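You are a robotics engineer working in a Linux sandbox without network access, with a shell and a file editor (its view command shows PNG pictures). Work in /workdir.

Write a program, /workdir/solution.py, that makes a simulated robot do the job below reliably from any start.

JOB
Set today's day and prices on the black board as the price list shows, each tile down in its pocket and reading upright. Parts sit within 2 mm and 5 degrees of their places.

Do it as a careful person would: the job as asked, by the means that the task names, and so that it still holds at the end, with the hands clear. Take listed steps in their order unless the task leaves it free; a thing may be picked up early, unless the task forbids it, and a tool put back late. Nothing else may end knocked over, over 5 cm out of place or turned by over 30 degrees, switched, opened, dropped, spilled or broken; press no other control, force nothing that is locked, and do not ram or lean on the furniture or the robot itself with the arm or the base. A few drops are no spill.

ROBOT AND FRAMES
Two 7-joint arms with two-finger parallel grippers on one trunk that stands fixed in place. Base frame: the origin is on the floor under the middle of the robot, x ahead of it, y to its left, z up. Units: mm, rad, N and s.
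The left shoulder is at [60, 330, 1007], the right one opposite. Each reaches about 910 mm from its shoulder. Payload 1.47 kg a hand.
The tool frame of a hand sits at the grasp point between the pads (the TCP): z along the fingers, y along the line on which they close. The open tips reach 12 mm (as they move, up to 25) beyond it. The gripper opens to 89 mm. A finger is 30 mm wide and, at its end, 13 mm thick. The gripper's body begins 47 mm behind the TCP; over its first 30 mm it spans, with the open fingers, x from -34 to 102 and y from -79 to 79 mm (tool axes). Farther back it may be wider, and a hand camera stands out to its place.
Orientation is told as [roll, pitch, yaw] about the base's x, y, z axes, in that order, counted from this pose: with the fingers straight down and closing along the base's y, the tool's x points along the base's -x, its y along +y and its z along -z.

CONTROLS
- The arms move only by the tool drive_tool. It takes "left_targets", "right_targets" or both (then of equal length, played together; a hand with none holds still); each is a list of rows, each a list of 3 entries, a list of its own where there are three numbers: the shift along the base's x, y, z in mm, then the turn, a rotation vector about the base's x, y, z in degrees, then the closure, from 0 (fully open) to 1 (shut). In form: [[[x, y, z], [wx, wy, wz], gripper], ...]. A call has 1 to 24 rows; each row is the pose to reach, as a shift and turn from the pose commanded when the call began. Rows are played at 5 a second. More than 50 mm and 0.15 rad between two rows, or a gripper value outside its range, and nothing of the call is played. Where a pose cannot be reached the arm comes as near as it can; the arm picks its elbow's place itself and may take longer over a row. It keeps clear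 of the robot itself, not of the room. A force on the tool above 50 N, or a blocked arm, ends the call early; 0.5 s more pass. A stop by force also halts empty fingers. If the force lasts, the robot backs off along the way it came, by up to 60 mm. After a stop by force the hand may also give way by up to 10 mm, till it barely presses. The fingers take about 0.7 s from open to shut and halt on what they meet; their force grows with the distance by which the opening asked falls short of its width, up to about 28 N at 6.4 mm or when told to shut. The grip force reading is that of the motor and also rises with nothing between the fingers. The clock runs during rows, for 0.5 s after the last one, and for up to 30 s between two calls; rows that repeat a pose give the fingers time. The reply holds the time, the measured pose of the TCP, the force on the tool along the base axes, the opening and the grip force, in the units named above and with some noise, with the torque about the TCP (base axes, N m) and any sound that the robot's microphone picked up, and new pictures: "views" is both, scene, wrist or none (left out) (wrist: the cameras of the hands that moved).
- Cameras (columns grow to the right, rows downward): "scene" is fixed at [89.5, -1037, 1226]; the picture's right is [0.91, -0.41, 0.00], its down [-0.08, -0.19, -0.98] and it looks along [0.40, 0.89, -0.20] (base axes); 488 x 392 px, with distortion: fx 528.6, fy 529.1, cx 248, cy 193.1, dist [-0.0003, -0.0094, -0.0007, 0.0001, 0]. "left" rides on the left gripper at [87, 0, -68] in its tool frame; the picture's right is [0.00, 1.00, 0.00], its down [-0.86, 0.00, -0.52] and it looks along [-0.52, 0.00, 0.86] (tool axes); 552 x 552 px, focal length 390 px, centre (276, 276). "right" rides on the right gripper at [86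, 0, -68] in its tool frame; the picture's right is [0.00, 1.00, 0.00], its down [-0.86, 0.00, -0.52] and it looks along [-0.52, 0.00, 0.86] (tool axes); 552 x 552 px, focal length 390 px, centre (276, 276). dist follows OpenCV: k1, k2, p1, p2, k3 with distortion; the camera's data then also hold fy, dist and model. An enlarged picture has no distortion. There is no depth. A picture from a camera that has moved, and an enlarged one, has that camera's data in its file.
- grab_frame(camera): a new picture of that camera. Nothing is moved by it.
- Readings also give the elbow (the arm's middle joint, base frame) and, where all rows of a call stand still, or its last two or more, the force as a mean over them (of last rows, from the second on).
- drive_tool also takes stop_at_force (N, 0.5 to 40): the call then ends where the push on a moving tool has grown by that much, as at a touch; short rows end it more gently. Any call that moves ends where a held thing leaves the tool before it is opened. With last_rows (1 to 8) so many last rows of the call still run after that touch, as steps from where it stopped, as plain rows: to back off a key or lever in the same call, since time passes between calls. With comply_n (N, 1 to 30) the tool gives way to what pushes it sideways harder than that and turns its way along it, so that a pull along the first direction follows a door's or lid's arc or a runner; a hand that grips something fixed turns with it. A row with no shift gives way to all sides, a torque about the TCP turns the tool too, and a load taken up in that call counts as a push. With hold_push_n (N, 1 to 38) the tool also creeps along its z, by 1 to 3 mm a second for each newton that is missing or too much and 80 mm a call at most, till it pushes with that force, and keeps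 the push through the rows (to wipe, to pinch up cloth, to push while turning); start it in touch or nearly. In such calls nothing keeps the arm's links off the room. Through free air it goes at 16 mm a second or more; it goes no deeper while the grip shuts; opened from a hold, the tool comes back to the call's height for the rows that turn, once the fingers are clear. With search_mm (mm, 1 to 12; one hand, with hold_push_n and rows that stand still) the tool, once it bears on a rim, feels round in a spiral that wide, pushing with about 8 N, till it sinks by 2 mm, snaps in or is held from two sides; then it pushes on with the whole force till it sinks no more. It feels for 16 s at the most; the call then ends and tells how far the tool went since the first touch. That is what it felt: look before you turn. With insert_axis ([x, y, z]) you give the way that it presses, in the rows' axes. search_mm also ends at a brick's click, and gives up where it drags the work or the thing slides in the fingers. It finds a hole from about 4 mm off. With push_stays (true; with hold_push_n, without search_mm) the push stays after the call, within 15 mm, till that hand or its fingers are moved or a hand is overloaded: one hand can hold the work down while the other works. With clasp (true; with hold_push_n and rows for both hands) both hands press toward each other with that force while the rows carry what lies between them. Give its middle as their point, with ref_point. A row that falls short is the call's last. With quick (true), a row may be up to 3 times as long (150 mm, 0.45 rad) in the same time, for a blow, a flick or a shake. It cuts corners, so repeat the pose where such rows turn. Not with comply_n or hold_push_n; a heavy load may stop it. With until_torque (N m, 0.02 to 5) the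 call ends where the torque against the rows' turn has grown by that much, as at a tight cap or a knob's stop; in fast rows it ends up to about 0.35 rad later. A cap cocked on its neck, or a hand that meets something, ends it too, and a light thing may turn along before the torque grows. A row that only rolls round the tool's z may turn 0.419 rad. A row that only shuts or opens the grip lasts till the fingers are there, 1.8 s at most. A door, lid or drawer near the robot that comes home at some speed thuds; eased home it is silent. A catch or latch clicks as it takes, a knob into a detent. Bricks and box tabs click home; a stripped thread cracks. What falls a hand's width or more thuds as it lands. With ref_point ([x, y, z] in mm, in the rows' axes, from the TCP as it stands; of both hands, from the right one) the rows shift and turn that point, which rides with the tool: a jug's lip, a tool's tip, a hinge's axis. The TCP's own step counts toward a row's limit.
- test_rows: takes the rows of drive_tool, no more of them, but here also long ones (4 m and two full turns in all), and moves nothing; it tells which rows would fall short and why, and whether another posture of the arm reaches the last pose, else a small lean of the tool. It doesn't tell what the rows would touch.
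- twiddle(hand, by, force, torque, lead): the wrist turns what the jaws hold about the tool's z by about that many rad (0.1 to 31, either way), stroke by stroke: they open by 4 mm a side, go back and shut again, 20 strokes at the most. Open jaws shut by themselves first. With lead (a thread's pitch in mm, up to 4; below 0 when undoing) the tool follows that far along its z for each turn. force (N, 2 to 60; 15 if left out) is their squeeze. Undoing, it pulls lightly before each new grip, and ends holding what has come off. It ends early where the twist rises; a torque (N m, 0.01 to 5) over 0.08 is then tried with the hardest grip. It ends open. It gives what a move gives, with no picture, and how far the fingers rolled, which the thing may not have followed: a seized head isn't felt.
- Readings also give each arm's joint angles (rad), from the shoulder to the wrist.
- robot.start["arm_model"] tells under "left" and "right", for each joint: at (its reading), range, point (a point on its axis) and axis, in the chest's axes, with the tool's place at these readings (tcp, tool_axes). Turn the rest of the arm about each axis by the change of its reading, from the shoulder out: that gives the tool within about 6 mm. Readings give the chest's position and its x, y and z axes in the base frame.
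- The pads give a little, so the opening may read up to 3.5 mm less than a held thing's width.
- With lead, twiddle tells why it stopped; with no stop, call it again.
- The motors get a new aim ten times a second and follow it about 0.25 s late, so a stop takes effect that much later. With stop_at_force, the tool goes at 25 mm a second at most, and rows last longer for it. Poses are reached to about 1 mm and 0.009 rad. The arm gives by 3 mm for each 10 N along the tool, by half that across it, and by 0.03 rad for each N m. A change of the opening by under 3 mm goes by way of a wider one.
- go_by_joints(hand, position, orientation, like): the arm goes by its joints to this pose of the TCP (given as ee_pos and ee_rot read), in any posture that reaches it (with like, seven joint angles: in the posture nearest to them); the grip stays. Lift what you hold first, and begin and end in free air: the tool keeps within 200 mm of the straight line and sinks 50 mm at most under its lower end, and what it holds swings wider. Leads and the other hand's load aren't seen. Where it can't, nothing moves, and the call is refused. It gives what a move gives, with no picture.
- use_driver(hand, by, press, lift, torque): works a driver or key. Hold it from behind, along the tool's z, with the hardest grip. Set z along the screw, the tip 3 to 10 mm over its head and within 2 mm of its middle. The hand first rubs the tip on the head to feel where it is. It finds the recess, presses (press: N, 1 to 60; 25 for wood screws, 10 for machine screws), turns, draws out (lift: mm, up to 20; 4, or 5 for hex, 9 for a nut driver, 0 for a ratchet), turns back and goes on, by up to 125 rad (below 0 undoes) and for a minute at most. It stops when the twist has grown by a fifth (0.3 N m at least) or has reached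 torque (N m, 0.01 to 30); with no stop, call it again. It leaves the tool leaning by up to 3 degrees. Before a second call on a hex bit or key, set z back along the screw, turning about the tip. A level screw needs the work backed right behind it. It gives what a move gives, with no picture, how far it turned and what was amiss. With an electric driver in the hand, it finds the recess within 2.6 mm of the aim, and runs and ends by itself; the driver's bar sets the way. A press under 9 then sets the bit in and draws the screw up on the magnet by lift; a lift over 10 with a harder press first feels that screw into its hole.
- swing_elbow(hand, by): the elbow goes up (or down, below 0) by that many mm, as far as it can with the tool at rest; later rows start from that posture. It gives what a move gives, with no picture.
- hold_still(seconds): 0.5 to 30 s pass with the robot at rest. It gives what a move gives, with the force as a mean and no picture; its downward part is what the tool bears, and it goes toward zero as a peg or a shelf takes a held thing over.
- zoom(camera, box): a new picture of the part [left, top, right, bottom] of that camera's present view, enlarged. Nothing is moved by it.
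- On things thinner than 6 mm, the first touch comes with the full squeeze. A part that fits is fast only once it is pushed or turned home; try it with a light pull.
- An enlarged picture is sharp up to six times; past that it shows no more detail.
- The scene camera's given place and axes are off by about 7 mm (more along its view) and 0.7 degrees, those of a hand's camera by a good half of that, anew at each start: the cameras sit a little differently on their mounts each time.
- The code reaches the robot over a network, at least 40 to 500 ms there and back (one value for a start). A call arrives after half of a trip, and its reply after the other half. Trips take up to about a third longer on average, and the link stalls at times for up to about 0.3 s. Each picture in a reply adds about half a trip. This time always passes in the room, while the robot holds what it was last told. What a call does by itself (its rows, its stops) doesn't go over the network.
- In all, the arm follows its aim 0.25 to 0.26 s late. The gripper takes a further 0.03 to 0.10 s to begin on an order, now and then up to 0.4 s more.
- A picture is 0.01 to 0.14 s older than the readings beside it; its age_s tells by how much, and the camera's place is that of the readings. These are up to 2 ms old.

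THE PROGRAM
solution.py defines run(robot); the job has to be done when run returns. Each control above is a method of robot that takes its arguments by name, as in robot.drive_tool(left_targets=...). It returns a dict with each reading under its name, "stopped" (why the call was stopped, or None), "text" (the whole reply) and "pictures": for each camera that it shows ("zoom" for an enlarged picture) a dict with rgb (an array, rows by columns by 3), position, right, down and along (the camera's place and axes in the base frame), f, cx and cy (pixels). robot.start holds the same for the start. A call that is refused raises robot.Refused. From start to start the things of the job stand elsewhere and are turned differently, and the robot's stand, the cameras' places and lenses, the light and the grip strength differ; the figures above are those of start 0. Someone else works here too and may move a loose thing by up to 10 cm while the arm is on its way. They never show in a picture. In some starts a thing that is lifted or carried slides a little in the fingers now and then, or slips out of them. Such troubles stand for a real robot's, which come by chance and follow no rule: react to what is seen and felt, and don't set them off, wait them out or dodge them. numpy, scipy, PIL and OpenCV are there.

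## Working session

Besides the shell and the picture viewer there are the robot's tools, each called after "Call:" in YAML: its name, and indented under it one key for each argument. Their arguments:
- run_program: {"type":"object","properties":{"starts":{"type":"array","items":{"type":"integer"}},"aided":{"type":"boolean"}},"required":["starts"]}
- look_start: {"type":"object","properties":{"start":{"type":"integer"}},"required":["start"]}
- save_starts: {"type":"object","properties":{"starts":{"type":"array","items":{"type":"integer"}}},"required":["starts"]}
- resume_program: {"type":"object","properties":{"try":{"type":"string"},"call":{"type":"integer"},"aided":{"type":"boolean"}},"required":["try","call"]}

Start 0 reads:
time: 0.0
left_ee_pos: [372.0, 123.1, 1143.7]
left_ee_rot: [0.0, 0.0, 0.0]
left_ft_force: [-0.6, 0.4, -0.4]
left_torque: [-0.01, 0.04, 0.0]
left_grip_width: 88.6
left_grasp_force: 0.1
left_joint angles: [0.855, -0.326, -0.211, 1.855, -0.068, 1.606, -2.489]
left_elbow: [39.4, 372.5, 1301.4]
right_ee_pos: [358.6, -157.3, 1122.4]
right_ee_rot: [0.0, 0.0, 0.0]
right_ft_force: [0.2, -0.1, 0.2]
right_torque: [0.0, -0.01, -0.02]
right_grip_width: 88.7
right_grasp_force: 0.1
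right_joint angles: [0.986, -0.464, -0.337, 2.007, -0.148, 1.574, -2.459]
right_elbow: [26.8, -409.5, 1289.3]
chest position: [-0.1, -0.1, 1006.9]
chest axes: [[1.0, 0.0, 0.0], [0.0, 1.0, 0.0], [0.0, 0.0, 1.0]]
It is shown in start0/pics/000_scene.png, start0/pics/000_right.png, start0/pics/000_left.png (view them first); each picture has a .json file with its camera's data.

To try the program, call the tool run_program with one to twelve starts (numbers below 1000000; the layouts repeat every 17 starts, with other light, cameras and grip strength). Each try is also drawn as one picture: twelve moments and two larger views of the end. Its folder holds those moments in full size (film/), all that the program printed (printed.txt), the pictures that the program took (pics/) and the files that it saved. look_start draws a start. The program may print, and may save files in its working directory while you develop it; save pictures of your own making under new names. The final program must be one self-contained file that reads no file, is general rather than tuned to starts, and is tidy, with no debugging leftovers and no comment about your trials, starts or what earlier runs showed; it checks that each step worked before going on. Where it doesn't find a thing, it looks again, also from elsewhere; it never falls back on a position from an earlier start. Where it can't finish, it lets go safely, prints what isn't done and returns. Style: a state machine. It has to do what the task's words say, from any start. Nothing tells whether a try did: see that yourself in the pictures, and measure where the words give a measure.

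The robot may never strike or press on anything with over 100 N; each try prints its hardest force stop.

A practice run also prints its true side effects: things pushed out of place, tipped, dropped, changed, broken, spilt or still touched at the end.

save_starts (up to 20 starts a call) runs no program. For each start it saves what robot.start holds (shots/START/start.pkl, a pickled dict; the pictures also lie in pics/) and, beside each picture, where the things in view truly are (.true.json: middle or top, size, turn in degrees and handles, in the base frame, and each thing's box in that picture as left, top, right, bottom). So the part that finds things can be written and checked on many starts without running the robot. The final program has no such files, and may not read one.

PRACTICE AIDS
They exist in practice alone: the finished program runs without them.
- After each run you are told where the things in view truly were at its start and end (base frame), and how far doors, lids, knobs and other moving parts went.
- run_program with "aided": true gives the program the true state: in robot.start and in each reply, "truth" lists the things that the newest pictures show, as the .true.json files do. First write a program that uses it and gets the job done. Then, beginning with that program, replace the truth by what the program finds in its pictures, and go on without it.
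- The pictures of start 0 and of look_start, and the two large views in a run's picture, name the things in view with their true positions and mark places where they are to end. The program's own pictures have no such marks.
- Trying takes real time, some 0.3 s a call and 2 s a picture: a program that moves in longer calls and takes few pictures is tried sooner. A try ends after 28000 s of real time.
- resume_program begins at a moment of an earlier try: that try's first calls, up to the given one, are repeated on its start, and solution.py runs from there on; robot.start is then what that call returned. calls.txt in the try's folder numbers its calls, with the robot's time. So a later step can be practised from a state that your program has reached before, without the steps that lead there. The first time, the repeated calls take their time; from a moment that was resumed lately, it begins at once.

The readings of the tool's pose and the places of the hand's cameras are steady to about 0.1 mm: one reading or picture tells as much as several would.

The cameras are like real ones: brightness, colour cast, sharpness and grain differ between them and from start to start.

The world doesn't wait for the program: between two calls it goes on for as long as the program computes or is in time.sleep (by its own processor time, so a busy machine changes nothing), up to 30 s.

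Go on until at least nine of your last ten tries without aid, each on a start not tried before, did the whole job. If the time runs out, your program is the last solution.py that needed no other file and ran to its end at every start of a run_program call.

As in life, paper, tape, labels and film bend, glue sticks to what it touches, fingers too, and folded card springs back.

```bash
cd /workdir; ls -laR . | head -50; cat start0/pics/*.json; nproc; python3 -V; pip list 2>/dev/null
```

```text
.:
total 16
drwxr-xr-x  4 agent agent 4096 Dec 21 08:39 .
drwxr-xr-x 22 root  root  4096 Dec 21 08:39 ..
drwxr-xr-x  2 agent agent 4096 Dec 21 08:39 pics
drwxr-xr-x  3 agent agent 4096 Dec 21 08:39 start0

./pics:
total 8
drwxr-xr-x 2 agent agent 4096 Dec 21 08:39 .
drwxr-xr-x 4 agent agent 4096 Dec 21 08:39 ..

./start0:
total 12
drwxr-xr-x 3 agent agent 4096 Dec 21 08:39 .
drwxr-xr-x 4 agent agent 4096 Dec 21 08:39 ..
drwxr-xr-x 2 agent agent 4096 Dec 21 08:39 pics

./start0/pics:
total 1040
drwxr-xr-x 2 agent agent   4096 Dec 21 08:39 .
drwxr-xr-x 3 agent agent   4096 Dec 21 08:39 ..
-rw-r--r-- 1 agent agent    194 Jan  1  1970 000_left.json
-rw-r--r-- 1 agent agent 364340 Jan  1  1970 000_left.png
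-rw-r--r-- 1 agent agent    192 Jan  1  1970 000_right.json
-rw-r--r-- 1 agent agent 363148 Jan  1  1970 000_right.png
-rw-r--r-- 1 agent agent    276 Jan  1  1970 000_scene.json
-rw-r--r-- 1 agent agent 312436 Jan  1  1970 000_scene.png
{"position": [284.5, 123.7, 1211.7], "right": [0.001, 1.0, -0.0007], "down": [0.8551, -0.0005, 0.5185], "along": [0.5185, -0.0012, -0.8551], "f": 389.8, "cx": 276.0, "cy": 276.0, "age_s": 0.053}{"position": [271.3, -156.4, 1189.6], "right": [0.001, 1.0, -0.0005], "down": [0.855, -0.0006, 0.5186], "along": [0.5186, -0.001, -0.855], "f": 389.8, "cx": 276.0, "cy": 276.0, "age_s": 0.033}{"position": [89.5, -1037.0, 1226.0], "right": [0.9108, -0.4129, 0.0], "down": [-0.0843, -0.186, -0.9789], "along": [0.4042, 0.8916, -0.2042], "f": 528.6, "cx": 248.0, "cy": 193.1, "fy": 529.1, "dist": [-0.0003, -0.0094, -0.0007, 0.0001, 0], "model": "radial", "age_s": 0.117}2
Python 3.13.15
```

View /workdir/start0/pics/000_scene.png

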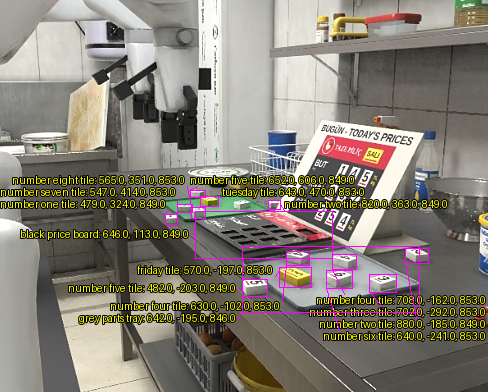

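View /workdir/start0/pics/000_right.png

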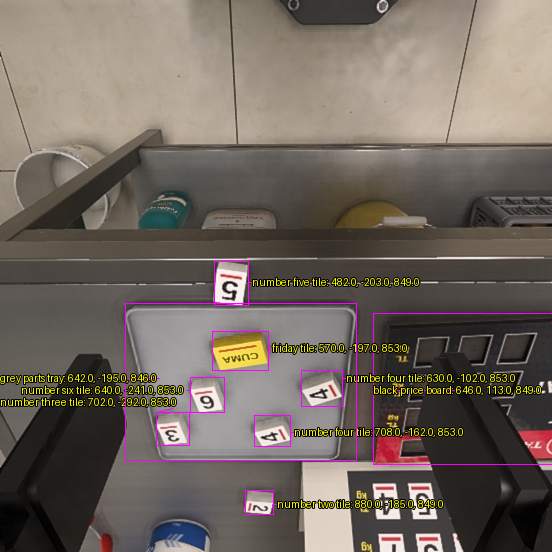

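View /workdir/start0/pics/000_left.png

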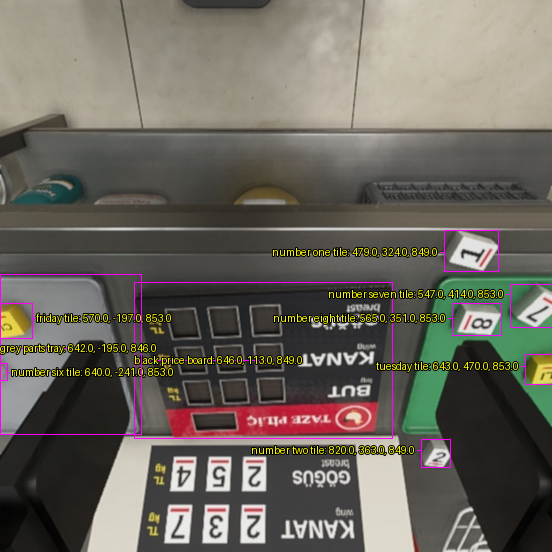

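Call:
save_starts:
  starts: [0,1,2,3,4,5,6,7,8,9,10,11,12,13,14,15,16]

```text
shots/0: start.pkl, pics/000_scene.true.json, pics/000_right.true.json, pics/000_left.true.json
shots/1: start.pkl, pics/000_scene.true.json, pics/000_right.true.json, pics/000_left.true.json
shots/2: start.pkl, pics/000_scene.true.json, pics/000_right.true.json, pics/000_left.true.json
shots/3: start.pkl, pics/000_scene.true.json, pics/000_right.true.json, pics/000_left.true.json
shots/4: start.pkl, pics/000_scene.true.json, pics/000_right.true.json, pics/000_left.true.json
shots/5: start.pkl, pics/000_scene.true.json, pics/000_right.true.json, pics/000_left.true.json
shots/6: start.pkl, pics/000_scene.true.json, pics/000_right.true.json, pics/000_left.true.json
shots/7: start.pkl, pics/000_scene.true.json, pics/000_right.true.json, pics/000_left.true.json
shots/8: start.pkl, pics/000_scene.true.json, pics/000_right.true.json, pics/000_left.true.json
shots/9: start.pkl, pics/000_scene.true.json, pics/000_right.true.json, pics/000_left.true.json
shots/10: start.pkl, pics/000_scene.true.json, pics/000_right.true.json, pics/000_left.true.json
shots/11: start.pkl, pics/000_scene.true.json, pics/000_right.true.json, pics/000_left.true.json
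shots/12: start.pkl, pics/000_scene.true.json, pics/000_right.true.json, pics/000_left.true.json
shots/13: start.pkl, pics/000_scene.true.json, pics/000_right.true.json, pics/000_left.true.json
shots/14: start.pkl, pics/000_scene.true.json, pics/000_right.true.json, pics/000_left.true.json
shots/15: start.pkl, pics/000_scene.true.json, pics/000_right.true.json, pics/000_left.true.json
shots/16: start.pkl, pics/000_scene.true.json, pics/000_right.true.json, pics/000_left.true.json
```

Call:
look_start:
  start: 1

```text
time: 0.0
left_ee_pos: [385.6, 67.7, 1155.4]
left_ee_rot: [0.0, 0.0, 0.0]
left_ft_force: [0.4, -0.7, 0.1]
left_torque: [0.04, 0.01, 0.03]
left_grip_width: 88.7
left_grasp_force: 0.1
left_joint angles: [0.766, -0.161, -0.077, 1.672, -0.012, 1.63, -2.452]
left_elbow: [65.2, 331.0, 1304.4]
right_ee_pos: [309.2, -240.2, 1166.1]
right_ee_rot: [0.0, 0.0, 0.0]
right_ft_force: [-0.4, 0.3, 0.1]
right_torque: [0.0, 0.01, 0.0]
right_grip_width: 88.8
right_grasp_force: 0.0
right_joint angles: [1.103, -0.742, -0.401, 2.011, -0.276, 1.822, -2.412]
right_elbow: [5.3, -483.3, 1254.0]
chest position: [-0.2, -0.1, 1007.1]
chest axes: [[1.0, 0.0, 0.0], [0.0, 1.0, 0.0], [0.0, 0.0, 1.0]]
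pictures: runs/002_start1/pics/000_scene.png, runs/002_start1/pics/000_right.png, runs/002_start1/pics/000_left.png
```

View /workdir/runs/002_start1/pics/000_scene.png

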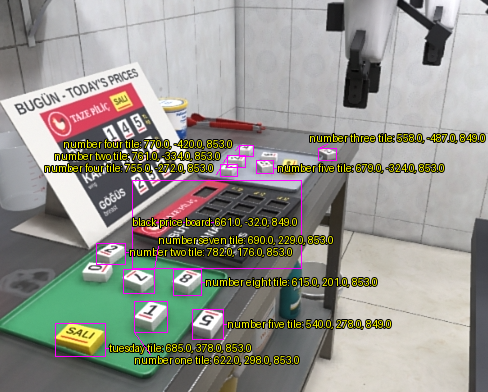

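View /workdir/runs/002_start1/pics/000_left.png

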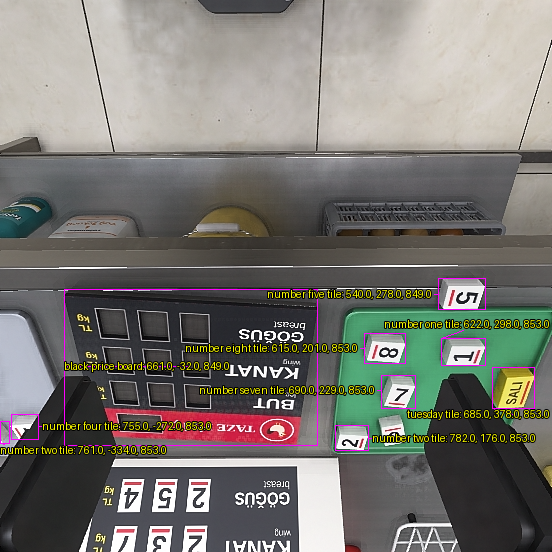

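```bash
cd /workdir; mkdir -p dev; cat > dev/montage.py <<'E'
import pickle,cv2,numpy as np,json
for g in range(3):
    ims=[]
    for s in range(g*6,min(17,g*6+6)):
        d=pickle.load(open(f'shots/{s}/start.pkl','rb'))
        im=cv2.resize(d['pictures']['scene']['rgb'][:,:,::-1],(660,530),interpolation=cv2.INTER_CUBIC)
        cv2.putText(im,str(s),(5,25),0,1,(0,0,255),2)
        ims.append(im)
    while len(ims)<6: ims.append(np.zeros_like(ims[0]))
    cv2.imwrite(f'dev/scenes{g}.png',np.vstack([np.hstack(ims[:3]),np.hstack(ims[3:])]))
for s in range(17):
    th={}
    for c in ['scene','left','right']:
        for t in json.load(open(f'shots/{s}/pics/000_{c}.true.json'))['things']:
            th[(t['name'],tuple(t['centre']))]=t
    d=pickle.load(open(f'shots/{s}/start.pkl','rb'))
    print('==',s,d['pictures']['scene']['position'],d['pictures']['scene']['rgb'].shape,d['pictures']['left']['rgb'].shape,d['pictures']['left']['f'],d['chest position'],d['left_ee_pos'],d['right_ee_pos'])
    print('; '.join(f"{t['name'].replace('number ','').replace(' tile','')} {[int(x) for x in t['centre']]} {int(t['yaw'])}"+(f" T{t['tilt']}" if t['tilt'] else '') for k,t in sorted(th.items())))
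E
python3 dev/montage.py
```

```text
== 0 [   89.5 -1037.   1226. ] (392, 488, 3) (552, 552, 3) 389.8 [-0.1, -0.1, 1006.9] [372.0, 123.1, 1143.7] [358.6, -157.3, 1122.4]
black price board [646, 113, 849] -87; friday [570, -197, 853] -79; grey parts tray [642, -195, 846] -90; eight [565, 351, 853] -6; five [482, -203, 849] -100; five [652, 606, 849] 40; four [630, -102, 853] -155; four [708, -162, 853] -160; one [479, 324, 849] 164; seven [547, 414, 853] -119; six [640, -241, 853] -80; three [702, -292, 853] -82; two [820, 363, 849] 80; two [880, -185, 849] -9; tuesday [643, 470, 853] -84
== 1 [ 268.   792.5 1320.1] (392, 488, 3) (552, 552, 3) 389.8 [-0.2, -0.1, 1007.1] [385.6, 67.7, 1155.4] [309.2, -240.2, 1166.1]
black price board [661, -32, 849] -94; eight [615, 201, 853] -6; five [540, 278, 849] 0; five [679, -324, 853] -137; four [755, -272, 853] 6; four [770, -420, 853] -173; one [622, 298, 853] 179; seven [690, 229, 853] 82; three [558, -487, 849] 53; two [761, -334, 853] -81; two [782, 176, 853] 175; tuesday [685, 378, 853] -176
== 2 [  -36.1 -1056.2  1489.7] (392, 488, 3) (552, 552, 3) 389.8 [-0.1, -0.2, 1006.9] [379.6, 96.1, 1096.7] [337.2, -199.5, 1147.4]
black price board [597, 28, 849] 88; friday [562, -302, 853] -79; green parts tray [642, 325, 846] -90; grey parts tray [634, -299, 846] -90; eight [565, 251, 853] -6; five [481, -423, 849] 143; five [602, 353, 853] 65; four [702, -401, 853] 75; four [815, -292, 849] 86; one [548, 510, 849] -21; seven [618, 262, 853] 40; six [633, -345, 853] -80; three [686, -199, 853] 81; two [742, 385, 853] -13; two [882, -289, 849] -164
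== 3 [ 119.8 -763.7 1331.1] (392, 488, 3) (552, 552, 3) 389.8 [0.0, 0.2, 1007.1] [378.1, 101.5, 1084.7] [319.5, -227.0, 1163.8]
black price board [591, 36, 849] -90; friday [570, -247, 853] -79; eight [565, 301, 853] -6; five [477, -345, 849] 164; five [702, 465, 853] -122; four [557, -334, 853] -24; four [724, -332, 853] 2; one [628, 275, 853] -93; seven [476, 397, 849] 7; three [607, -424, 849] -124; two [748, -186, 853] -161; two [816, 395, 849] -76; tuesday [643, 420, 853] -84
== 4 [-120.2 -820.3 1278.7] (392, 488, 3) (552, 552, 3) 389.8 [0.0, -0.2, 1007.1] [383.0, 82.0, 1184.0] [325.8, -629.6, 1114.4]
black price board [669, 63, 849] 96; five [544, 394, 849] 2; five [645, -178, 853] 68; four [668, -348, 853] 88; four [915, -328, 849] -104; one [678, 417, 853] -90; seven [701, 295, 853] 78; three [533, -182, 849] -76; two [777, -267, 853] -120; two [856, 412, 849] -39; tuesday [673, 555, 849] -62
== 5 [ -56.1 -787.7 1187.2] (392, 488, 3) (552, 552, 3) 389.8 [-0.0, 0.1, 1007.0] [388.0, 53.3, 1097.7] [293.8, -259.0, 1173.5]
black price board [635, -33, 849] -93; friday [570, -347, 853] -79; green parts tray [642, 275, 846] -90; eight [565, 201, 853] -6; five [610, -521, 849] -75; five [645, 246, 853] 6; four [631, -267, 853] 58; four [717, -387, 853] -70; one [570, 273, 853] -102; seven [476, 287, 849] -12; three [487, -239, 849] -39; two [794, 239, 849] 170; two [827, -372, 849] -121; zero [717, 233, 853] -75; tuesday [643, 320, 853] -84
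== 6 [ -63.8 -973.8 1262.9] (392, 488, 3) (552, 552, 3) 389.8 [0.0, 0.1, 1007.0] [360.6, 152.4, 1190.2] [359.8, -154.3, 1090.7]
black price board [587, 133, 849] -95; friday [570, -197, 853] -79; grey parts tray [642, -195, 846] -90; eight [565, 351, 853] -6; five [567, 497, 853] -82; five [578, -107, 853] -40; four [690, -115, 853] 47; four [703, -287, 853] -2; one [483, 428, 849] -31; seven [546, 410, 853] 121; six [640, -241, 853] -80; three [700, -177, 853] -160; two [804, 385, 849] 176; two [917, -208, 849] 78; tuesday [704, 470, 853] 133
== 7 [  58.5 -800.9 1212.6] (392, 488, 3) (552, 552, 3) 389.8 [0.0, 0.1, 1006.9] [375.3, 111.7, 1136.1] [322.8, -221.8, 1162.2]
black price board [642, 2, 849] -89; friday [570, -297, 853] -79; eight [565, 251, 853] -6; five [481, 201, 849] -14; five [547, -223, 853] -152; four [631, -202, 853] 3; four [747, -202, 853] -84; one [606, 346, 853] 79; seven [483, 415, 849] 44; three [542, -399, 853] -94; two [740, -356, 853] 42; two [807, 426, 849] 61; tuesday [648, 415, 853] -153
== 8 [ -63.2 1113.1 1449.1] (392, 488, 3) (552, 552, 3) 389.8 [-0.1, 0.2, 1007.0] [379.3, 96.3, 1171.2] [357.8, -293.7, 1140.2]
black price board [622, 45, 849] -90; friday [570, -247, 853] -79; grey parts tray [642, -245, 846] -90; eight [565, 301, 853] -6; five [480, 249, 849] -100; five [639, -218, 853] 137; four [673, -441, 849] -71; four [704, -275, 853] -115; one [570, 373, 853] -102; seven [670, 271, 853] 85; six [640, -291, 853] -80; three [578, -420, 849] 23; two [811, 452, 849] -76; two [816, -356, 849] -77; tuesday [651, 460, 853] -174
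== 9 [ -94.4 -732.2 1422.9] (392, 488, 3) (552, 552, 3) 389.8 [-0.0, -0.2, 1006.9] [333.8, 205.0, 1136.9] [383.8, -565.7, 1133.1]
black price board [616, 229, 849] -89; eight [565, 451, 853] -6; five [605, -27, 853] -105; five [629, 534, 853] 2; four [651, -86, 853] -169; four [714, -180, 853] 28; one [480, 597, 849] -98; seven [546, 716, 849] 99; three [511, -286, 849] -24; two [710, 577, 853] 136; two [898, -132, 849] 15; tuesday [557, 524, 853] -133
== 10 [ 131.  -815.7 1198.1] (392, 488, 3) (552, 552, 3) 389.8 [-0.2, -0.2, 1007.1] [366.5, 138.2, 1116.6] [333.1, -206.1, 1138.1]
black price board [679, 85, 849] -89; friday [620, -247, 853] -79; eight [615, 301, 853] -6; five [532, -186, 849] 108; five [668, 540, 849] -103; four [633, -151, 853] -168; four [756, -251, 853] 45; one [628, 428, 853] -34; seven [679, 278, 853] -97; three [718, -448, 849] 143; two [753, 391, 853] 113; two [847, -275, 849] -178; tuesday [693, 420, 853] -84
== 11 [ 238.6  931.4 1189.6] (392, 488, 3) (552, 552, 3) 389.8 [0.1, -0.2, 1006.9] [376.2, 108.2, 1111.8] [323.9, -220.3, 1137.5]
black price board [671, 31, 849] -95; friday [620, -297, 853] -79; eight [615, 251, 853] -6; five [684, 513, 849] -178; five [690, -244, 853] -120; four [537, -201, 849] -160; four [757, -251, 853] -65; one [602, 508, 849] 173; seven [690, 279, 853] 82; three [648, -500, 849] 130; two [792, 409, 853] 36; two [852, -285, 849] -21; tuesday [703, 410, 853] -74
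== 12 [  -88.5 -1071.5  1237.7] (392, 488, 3) (552, 552, 3) 389.8 [-0.0, 0.2, 1007.0] [383.6, 78.9, 1167.8] [334.5, -203.7, 1127.6]
black price board [624, 87, 849] -90; friday [570, -247, 853] -79; grey parts tray [642, -245, 846] -90; eight [565, 301, 853] -6; five [488, -357, 849] 159; five [625, 339, 853] -79; four [653, -400, 849] -9; four [824, -305, 849] 124; one [490, 370, 849] -21; seven [632, 528, 849] 96; six [640, -291, 853] -80; three [562, -170, 853] 54; two [709, -243, 853] 36; two [818, 346, 849] -115; tuesday [697, 447, 853] -17
== 13 [ 148.8 1003.2 1365.2] (392, 488, 3) (552, 552, 3) 389.8 [0.1, -0.0, 1007.1] [357.2, 160.8, 1162.6] [357.9, -159.2, 1126.1]
black price board [628, 174, 849] -90; friday [570, -147, 853] -79; grey parts tray [642, -145, 846] -90; eight [565, 401, 853] -6; five [567, -73, 853] -99; five [567, 547, 853] -82; four [693, -357, 849] 85; four [712, -217, 853] -159; one [559, 492, 853] 106; seven [631, 650, 849] -149; six [640, -191, 853] -80; three [707, -143, 853] 62; two [737, 379, 853] 66; two [788, -143, 849] -2; tuesday [684, 570, 853] 18
== 14 [ 233.9  889.5 1342.4] (392, 488, 3) (552, 552, 3) 389.8 [0.0, 0.1, 1007.0] [376.5, 107.9, 1092.2] [322.6, -221.9, 1175.4]
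black price board [593, 39, 849] -90; friday [570, -297, 853] -79; green parts tray [642, 325, 846] -90; eight [565, 251, 853] -6; five [488, -173, 849] -153; five [670, 470, 849] 88; four [697, -300, 853] 177; four [746, -368, 853] 92; one [543, 382, 853] 58; seven [491, 276, 849] -179; three [702, -218, 853] 89; two [802, 312, 849] -10; two [829, -293, 849] 162; tuesday [552, 486, 849] -83
== 15 [ -90.1 -854.5 1342.4] (392, 488, 3) (552, 552, 3) 389.8 [0.0, 0.1, 1007.0] [363.1, 146.6, 1144.1] [320.5, -634.4, 1146.3]
black price board [676, 81, 849] -85; eight [615, 301, 853] -6; five [576, 543, 849] 129; five [617, -173, 853] -99; four [695, -462, 849] 95; four [856, -322, 849] 85; one [667, 576, 849] 164; seven [690, 329, 853] 82; three [682, -344, 853] -167; two [752, 522, 849] 0; two [775, -313, 853] -64; tuesday [679, 428, 853] 103
== 16 [   5.5 -707.5 1210.4] (392, 488, 3) (552, 552, 3) 389.8 [-0.1, 0.1, 1006.8] [375.0, 112.8, 1130.6] [348.0, -179.5, 1129.5]
black price board [611, 35, 849] -86; friday [570, -297, 853] -79; green parts tray [642, 325, 846] -90; grey parts tray [642, -295, 846] -90; eight [565, 251, 853] -6; five [550, -148, 849] 95; five [583, 350, 853] 129; four [644, -285, 853] 159; four [730, -373, 853] 97; one [674, 531, 849] -74; seven [626, 251, 853] -77; six [640, -341, 853] -80; three [486, -152, 849] -167; two [741, -235, 853] 89; two [814, 415, 849] 46; tuesday [490, 351, 849] 90
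```

View /workdir/dev/scenes0.png

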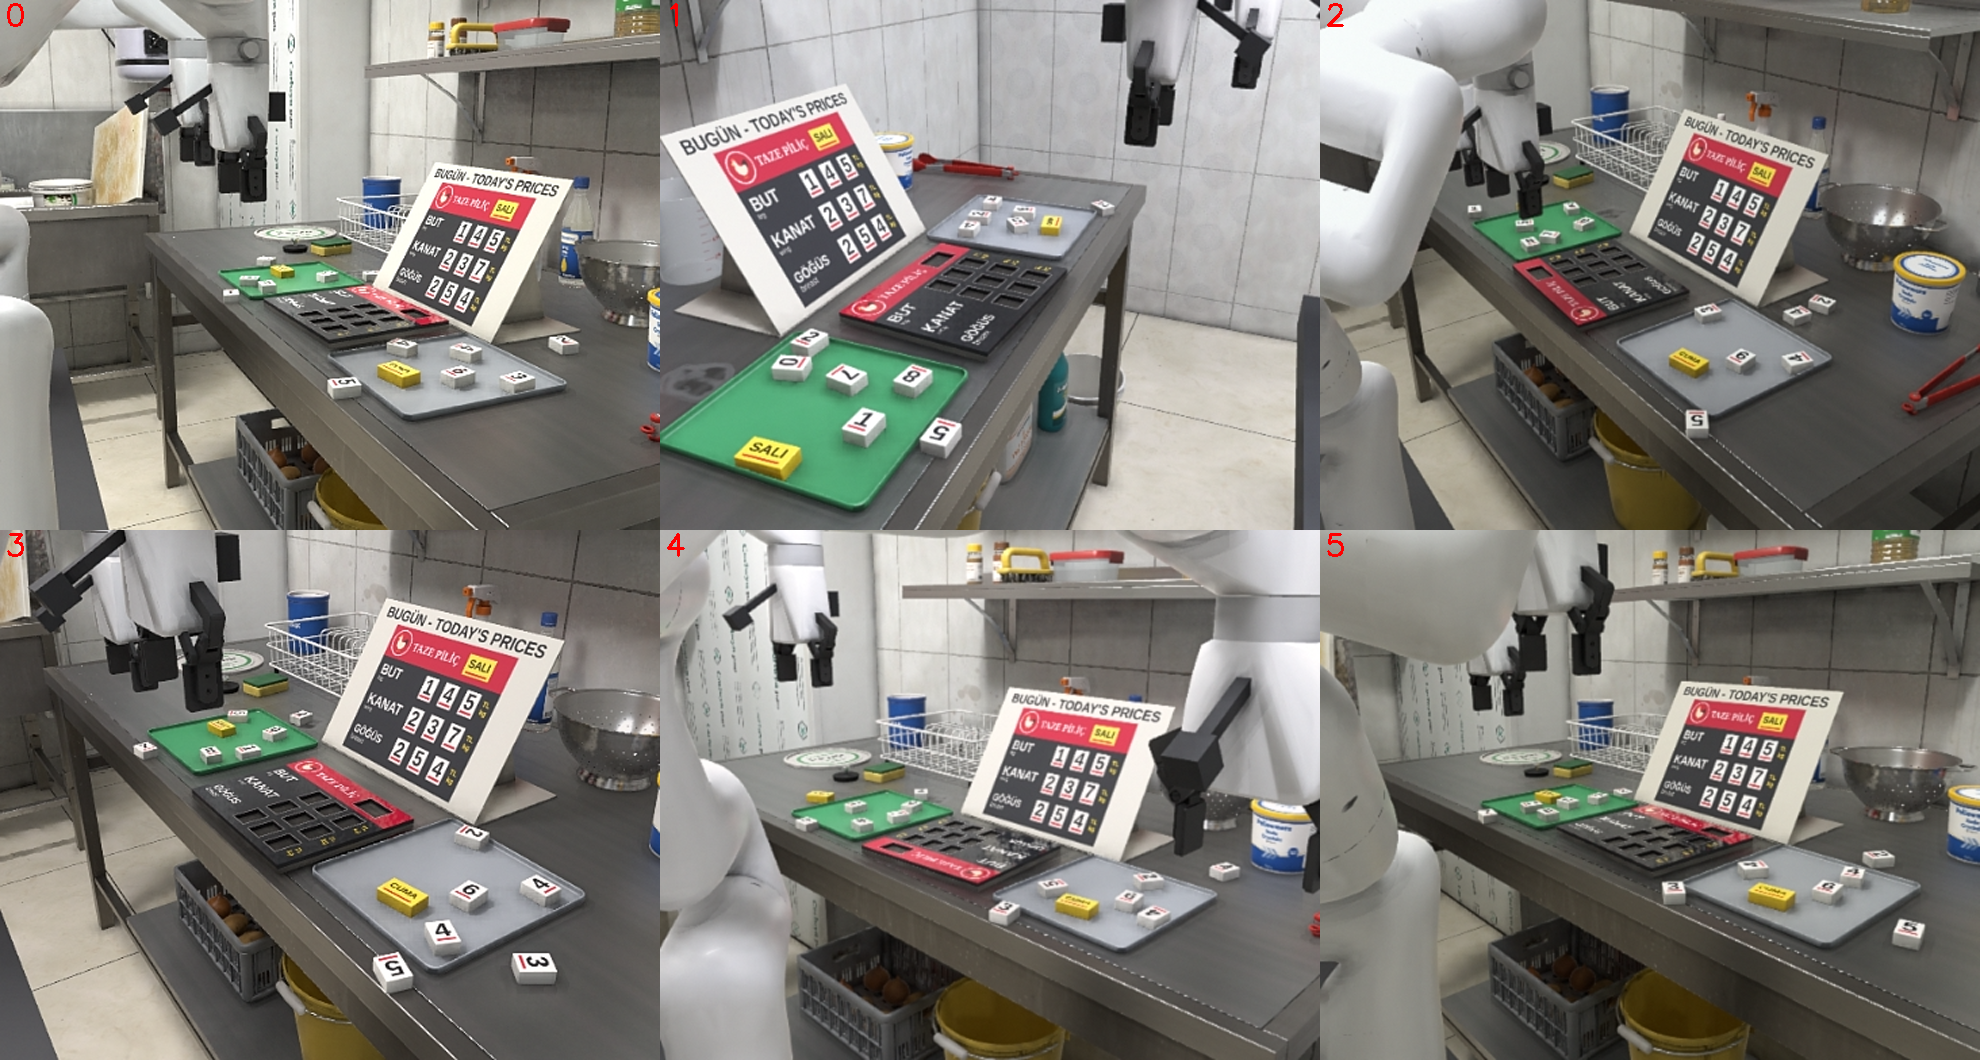

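View /workdir/dev/scenes1.png

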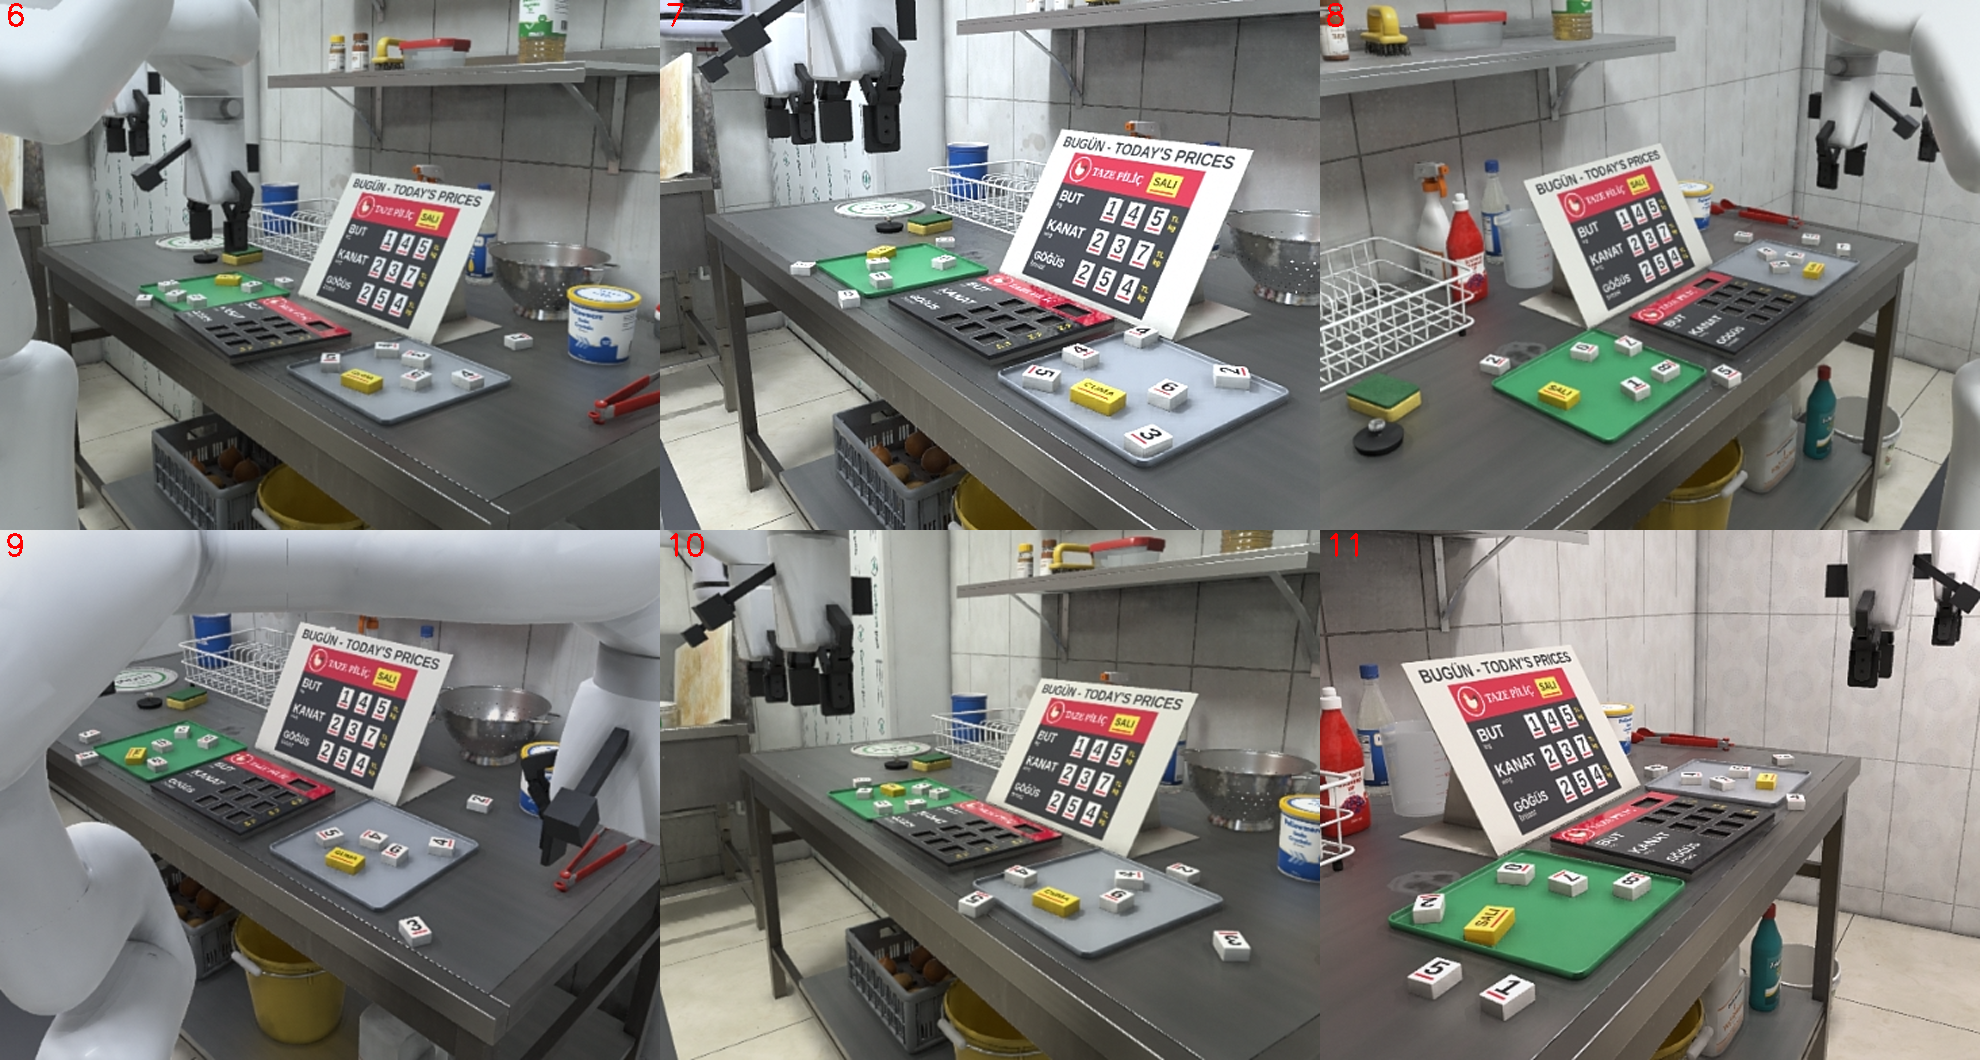

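View /workdir/dev/scenes2.png

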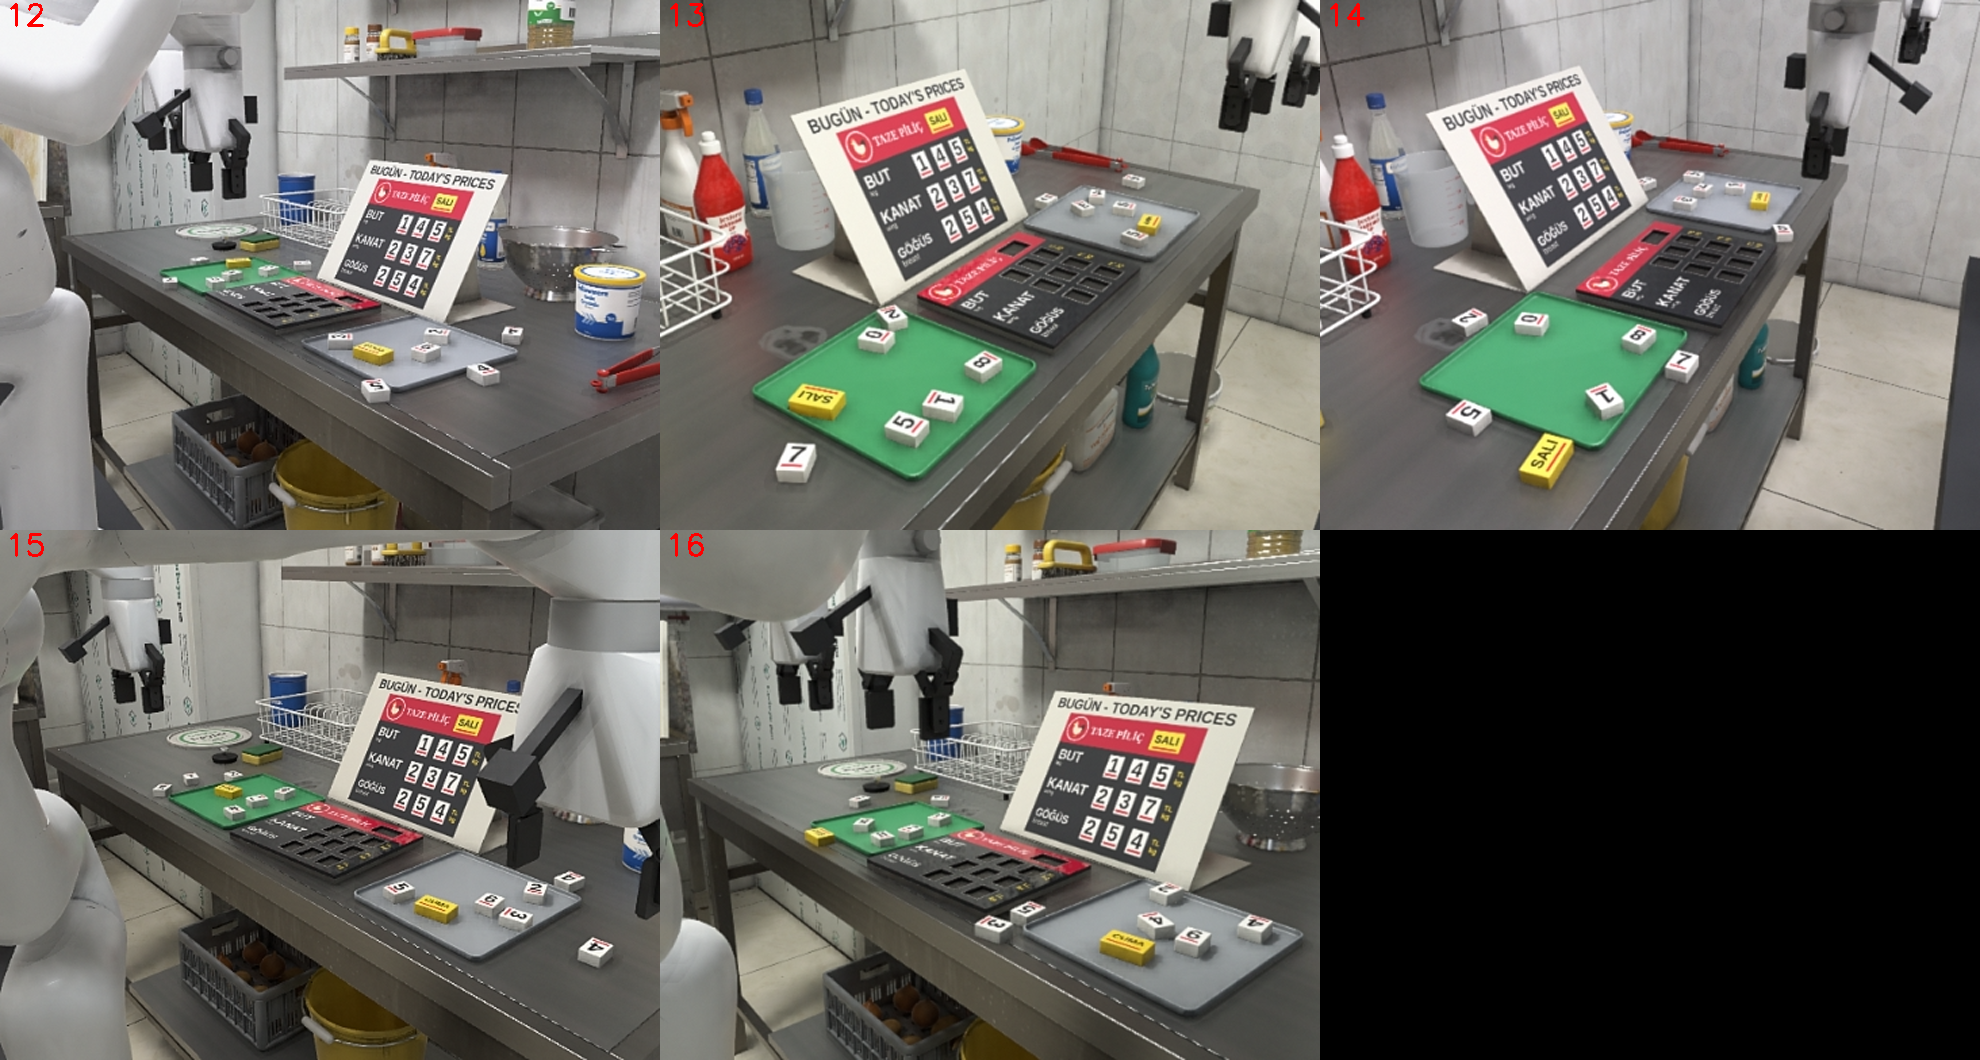

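```bash
cd /workdir; cat > dev/base.py <<'E'
import numpy as np, pickle, cv2
from scipy.spatial.transform import Rotation as Rot
R0=np.diag([-1.,1,-1])
def rpy2R(r): return Rot.from_euler('xyz',r).as_matrix()@R0
def R2rpy(R): return Rot.from_matrix(R@R0).as_euler('xyz')
def Rz(a): return Rot.from_euler('z',a,degrees=True).as_matrix()
def Ry(a): return Rot.from_euler('y',a,degrees=True).as_matrix()
def Rx(a): return Rot.from_euler('x',a,degrees=True).as_matrix()
class Ex:
    def __init__(s,robot):
        s.r=robot; s.last=robot.start; s.log=[]
        s.cmd={h:(np.array(robot.start[h+'_ee_pos'],float),rpy2R(robot.start[h+'_ee_rot'])) for h in('left','right')}
        s.g={'left':0,'right':0}
    def keep(s,tag,rep):
        s.log.append((tag,rep)); pickle.dump(s.log,open('log.pkl','wb'))
    def move(s,h,p,R,g=None,views='none',tag='',hold=1,**kw):
        p0,Ra=s.cmd[h]; p=np.array(p,float)
        if g is None: g=s.g[h]
        s.g[h]=g
        rv=Rot.from_matrix(R@Ra.T).as_rotvec()
        n=max(1,int(np.ceil(max(np.linalg.norm(p-p0)/40,np.linalg.norm(rv)/0.14))))
        rows=[[list((p-p0)*k/n),list(np.degrees(rv)*k/n),g] for k in range(1,n+1)]
        rows+=[rows[-1]]*hold
        assert len(rows)<=24
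        rep=s.r.drive_tool(**{h+'_targets':rows},views=views,**kw)
        s.cmd[h]=(p,R); s.last=rep
        print(tag,h,'->',p.round(1),'got',rep[h+'_ee_pos'],rep[h+'_ee_rot'],'want',R2rpy(R).round(3),'w',rep[h+'_grip_width'],'f',rep[h+'_ft_force'],rep['stopped'],'t',rep['time'])
        s.keep(tag,rep)
        return rep
    def zoom(s,c,box,tag=''):
        rep=s.r.zoom(camera=c,box=box); s.keep(tag,rep); return rep
    def grab(s,c,tag=''):
        rep=s.r.grab_frame(camera=c); s.keep(tag,rep); return rep
E
cat dev/base.py > solution.py; cat >> solution.py <<'E'
def run(robot):
    e=Ex(robot)
    print([a for a in dir(robot) if not a.startswith('_')])
    # camera straight down over the board
    rep=e.move('left',[560,113,1080],Ry(31)@R0,views='both',tag='board')
    print(rep['text']); print(rep.keys())
    rep=e.zoom('left',[0,0,552,552],'z0'); print(rep['text'],rep['pictures']['zoom']['rgb'].shape)
    e.zoom('left',[100,100,300,300],'z1')
    rep=e.move('left',[600,60,960],R0,views='both',tag='close')
    e.zoom('left',[176,176,376,376],'z2')
    rep=e.move('left',[600,113,1080],Ry(-25)@R0,views='both',tag='list')
    rep=e.move('left',[600,113,1080],Ry(-25)@R0,g=0.6,hold=5,views='both',tag='g0.6')
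    rep=e.move('left',[600,113,1080],Ry(-25)@R0,g=1,hold=5,views='both',tag='g1')
    r=robot.test_rows(left_targets=[[[300,0,-200],[0,25,0],0]]); print(r)
    r=robot.test_rows(right_targets=[[[300,0,-200],[0,0,90],0],[[300,0,-200],[0,0,-90],0]]); print(r)
E
```

```text
(no output)
```

Call:
run_program:
  starts: [0]
  aided: true

```text
start 0: the program ran to its end; ended at 11 s after 10 calls; force stops 0; side effects: none; picture: runs/003_start0/film.png
truly, at the start (base frame, mm): black price board middle [646.0, 113.0, 849.0], turned -87.0 degrees; tuesday tile middle [643.0, 470.0, 853.0], turned -84.0 degrees; number one tile middle [479.0, 324.0, 849.0], turned 164.0 degrees; number four tile middle [708.0, -162.0, 853.0], turned -160.0 degrees; number five tile middle [482.0, -203.0, 849.0], turned -100.0 degrees; number two tile middle [820.0, 363.0, 849.0], turned 80.0 degrees; number three tile middle [702.0, -292.0, 853.0], turned -82.0 degrees; number seven tile middle [547.0, 414.0, 853.0], turned -119.0 degrees; number two tile middle [880.0, -185.0, 849.0], turned -9.0 degrees; number five tile middle [652.0, 606.0, 849.0], turned 40.0 degrees; number four tile middle [630.0, -102.0, 853.0], turned -155.0 degrees; friday tile middle [570.0, -197.0, 853.0], turned -79.0 degrees; number six tile middle [640.0, -241.0, 853.0], turned -80.0 degrees; grey parts tray middle [642.0, -195.0, 846.0], turned -90.0 degrees; number eight tile middle [565.0, 351.0, 853.0], turned -6.0 degrees
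truly, at the end (base frame, mm): black price board middle [646.0, 113.0, 849.0], turned -87.0 degrees; tuesday tile middle [643.0, 470.0, 853.0], turned -84.0 degrees; number one tile middle [479.0, 324.0, 849.0], turned 164.0 degrees; number four tile middle [708.0, -162.0, 853.0], turned -160.0 degrees; number five tile middle [482.0, -203.0, 849.0], turned -100.0 degrees; number two tile middle [820.0, 363.0, 849.0], turned 80.0 degrees; number three tile middle [702.0, -292.0, 853.0], turned -82.0 degrees; number seven tile middle [547.0, 414.0, 853.0], turned -119.0 degrees; number two tile middle [880.0, -185.0, 849.0], turned -9.0 degrees; number five tile middle [652.0, 606.0, 849.0], turned 40.0 degrees; number four tile middle [630.0, -102.0, 853.0], turned -155.0 degrees; number eight tile middle [565.0, 351.0, 853.0], turned -6.0 degrees; price list middle [882.0, 90.0, 973.0], turned -90.0 degrees; friday tile middle [570.0, -197.0, 853.0], turned -79.0 degrees; number zero tile middle [717.0, 383.0, 853.0], turned -75.0 degrees; number six tile middle [640.0, -241.0, 853.0], turned -80.0 degrees
, 2 (row 1: joint 7 at its end (1 is at the shoulder); short by 121.0 mm and 0.541 rad; another posture of the arm reaches the last pose)', 'truth': [{'name': 'black price board', 'centre': [646.0, 113.0, 849.0], 'size': [280.0, 235.0, 19.0], 'yaw': -87.0, 'tilt': 0, 'foot_top_z': [840.0, 859.0]}, {'name': 'tuesday tile', 'centre': [643.0, 470.0, 853.0], 'size': [56.0, 34.0, 18.0], 'yaw': -84.0, 'tilt': 0, 'foot_top_z': [844.0, 862.0]}, {'name': 'number one tile', 'centre': [479.0, 324.0, 849.0], 'size': [30.0, 40.0, 18.0], 'yaw': 164.0, 'tilt': 0, 'foot_top_z': [840.0, 858.0]}, {'name': 'number four tile', 'centre': [708.0, -162.0, 853.0], 'size': [30.0, 40.0, 18.0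], 'yaw': -160.0, 'tilt': 0, 'foot_top_z': [844.0, 862.0]}, {'name': 'number five tile', 'centre': [482.0, -203.0, 849.0], 'size': [30.0, 40.0, 18.0], 'yaw': -100.0, 'tilt': 0, 'foot_top_z': [840.0, 858.0]}, {'name': 'number two tile', 'centre': [820.0, 363.0, 849.0], 'size': [30.0, 40.0, 18.0], 'yaw': 80.0, 'tilt': 0, 'foot_top_z': [840.0, 858.0]}, {'name': 'number three tile', 'centre': [702.0, -292.0, 853.0], 'size': [30.0, 40.0, 18.0], 'yaw': -82.0, 'tilt': 0, 'foot_top_z': [844.0, 862.0]}, {'name': 'number seven tile', 'centre': [547.0, 414.0, 853.0], 'size': [30.0, 40.0, 18.0], 'yaw': -119.0, 'tilt': 0, 'foot_top_z': [844.0, 862.0]}, {'name': 'number two tile', 'centre': [880.0, -185.0, 849.0], 'size': [30.0, 40.0, 18.0], 'yaw': -9.0, 'tilt': 0, 'foot_top_z': [840.0, 858.0]}, {'name': 'number five tile', 'centre': [652.0, 606.0, 849.0], 'size': [30.0, 40.0, 18.0], 'yaw': 40.0, 'tilt': 0, 'foot_top_z': [840.0, 858.0]}, {'name': 'number four tile', 'centre': [630.0, -102.0, 853.0], 'size': [30.0, 40.0, 18.0], 'yaw': -155.0, 'tilt': 0, 'foot_top_z': [844.0, 862.0]}, {'name': 'number eight tile', 'centre': [565.0, 351.0, 853.0], 'size': [30.0, 40.0, 18.0], 'yaw': -6.0, 'tilt': 0, 'foot_top_z': [844.0, 862.0]}, {'name': 'price list', 'centre': [882.0, 90.0, 973.0], 'size': [420.0, 193.0, 265.0], 'yaw': -90.0, 'tilt': 0, 'foot_top_z': [840.0, 1105.0]}, {'name': 'friday tile', 'centre': [570.0, -197.0, 853.0], 'size': [56.0, 34.0, 18.0], 'yaw': -79.0, 'tilt': 0, 'foot_top_z': [844.0, 862.0]}, {'name': 'number zero tile', 'centre': [717.0, 383.0, 853.0], 'size': [30.0, 40.0, 18.0], 'yaw': -75.0, 'tilt': 0, 'foot_top_z': [844.0, 862.0]}, {'name': 'number six tile', 'centre': [640.0, -241.0, 853.0], 'size': [30.0, 40.0, 18.0], 'yaw': -80.0, 'tilt': 0, 'foot_top_z': [844.0, 862.0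]}], 'pictures': {}}
```

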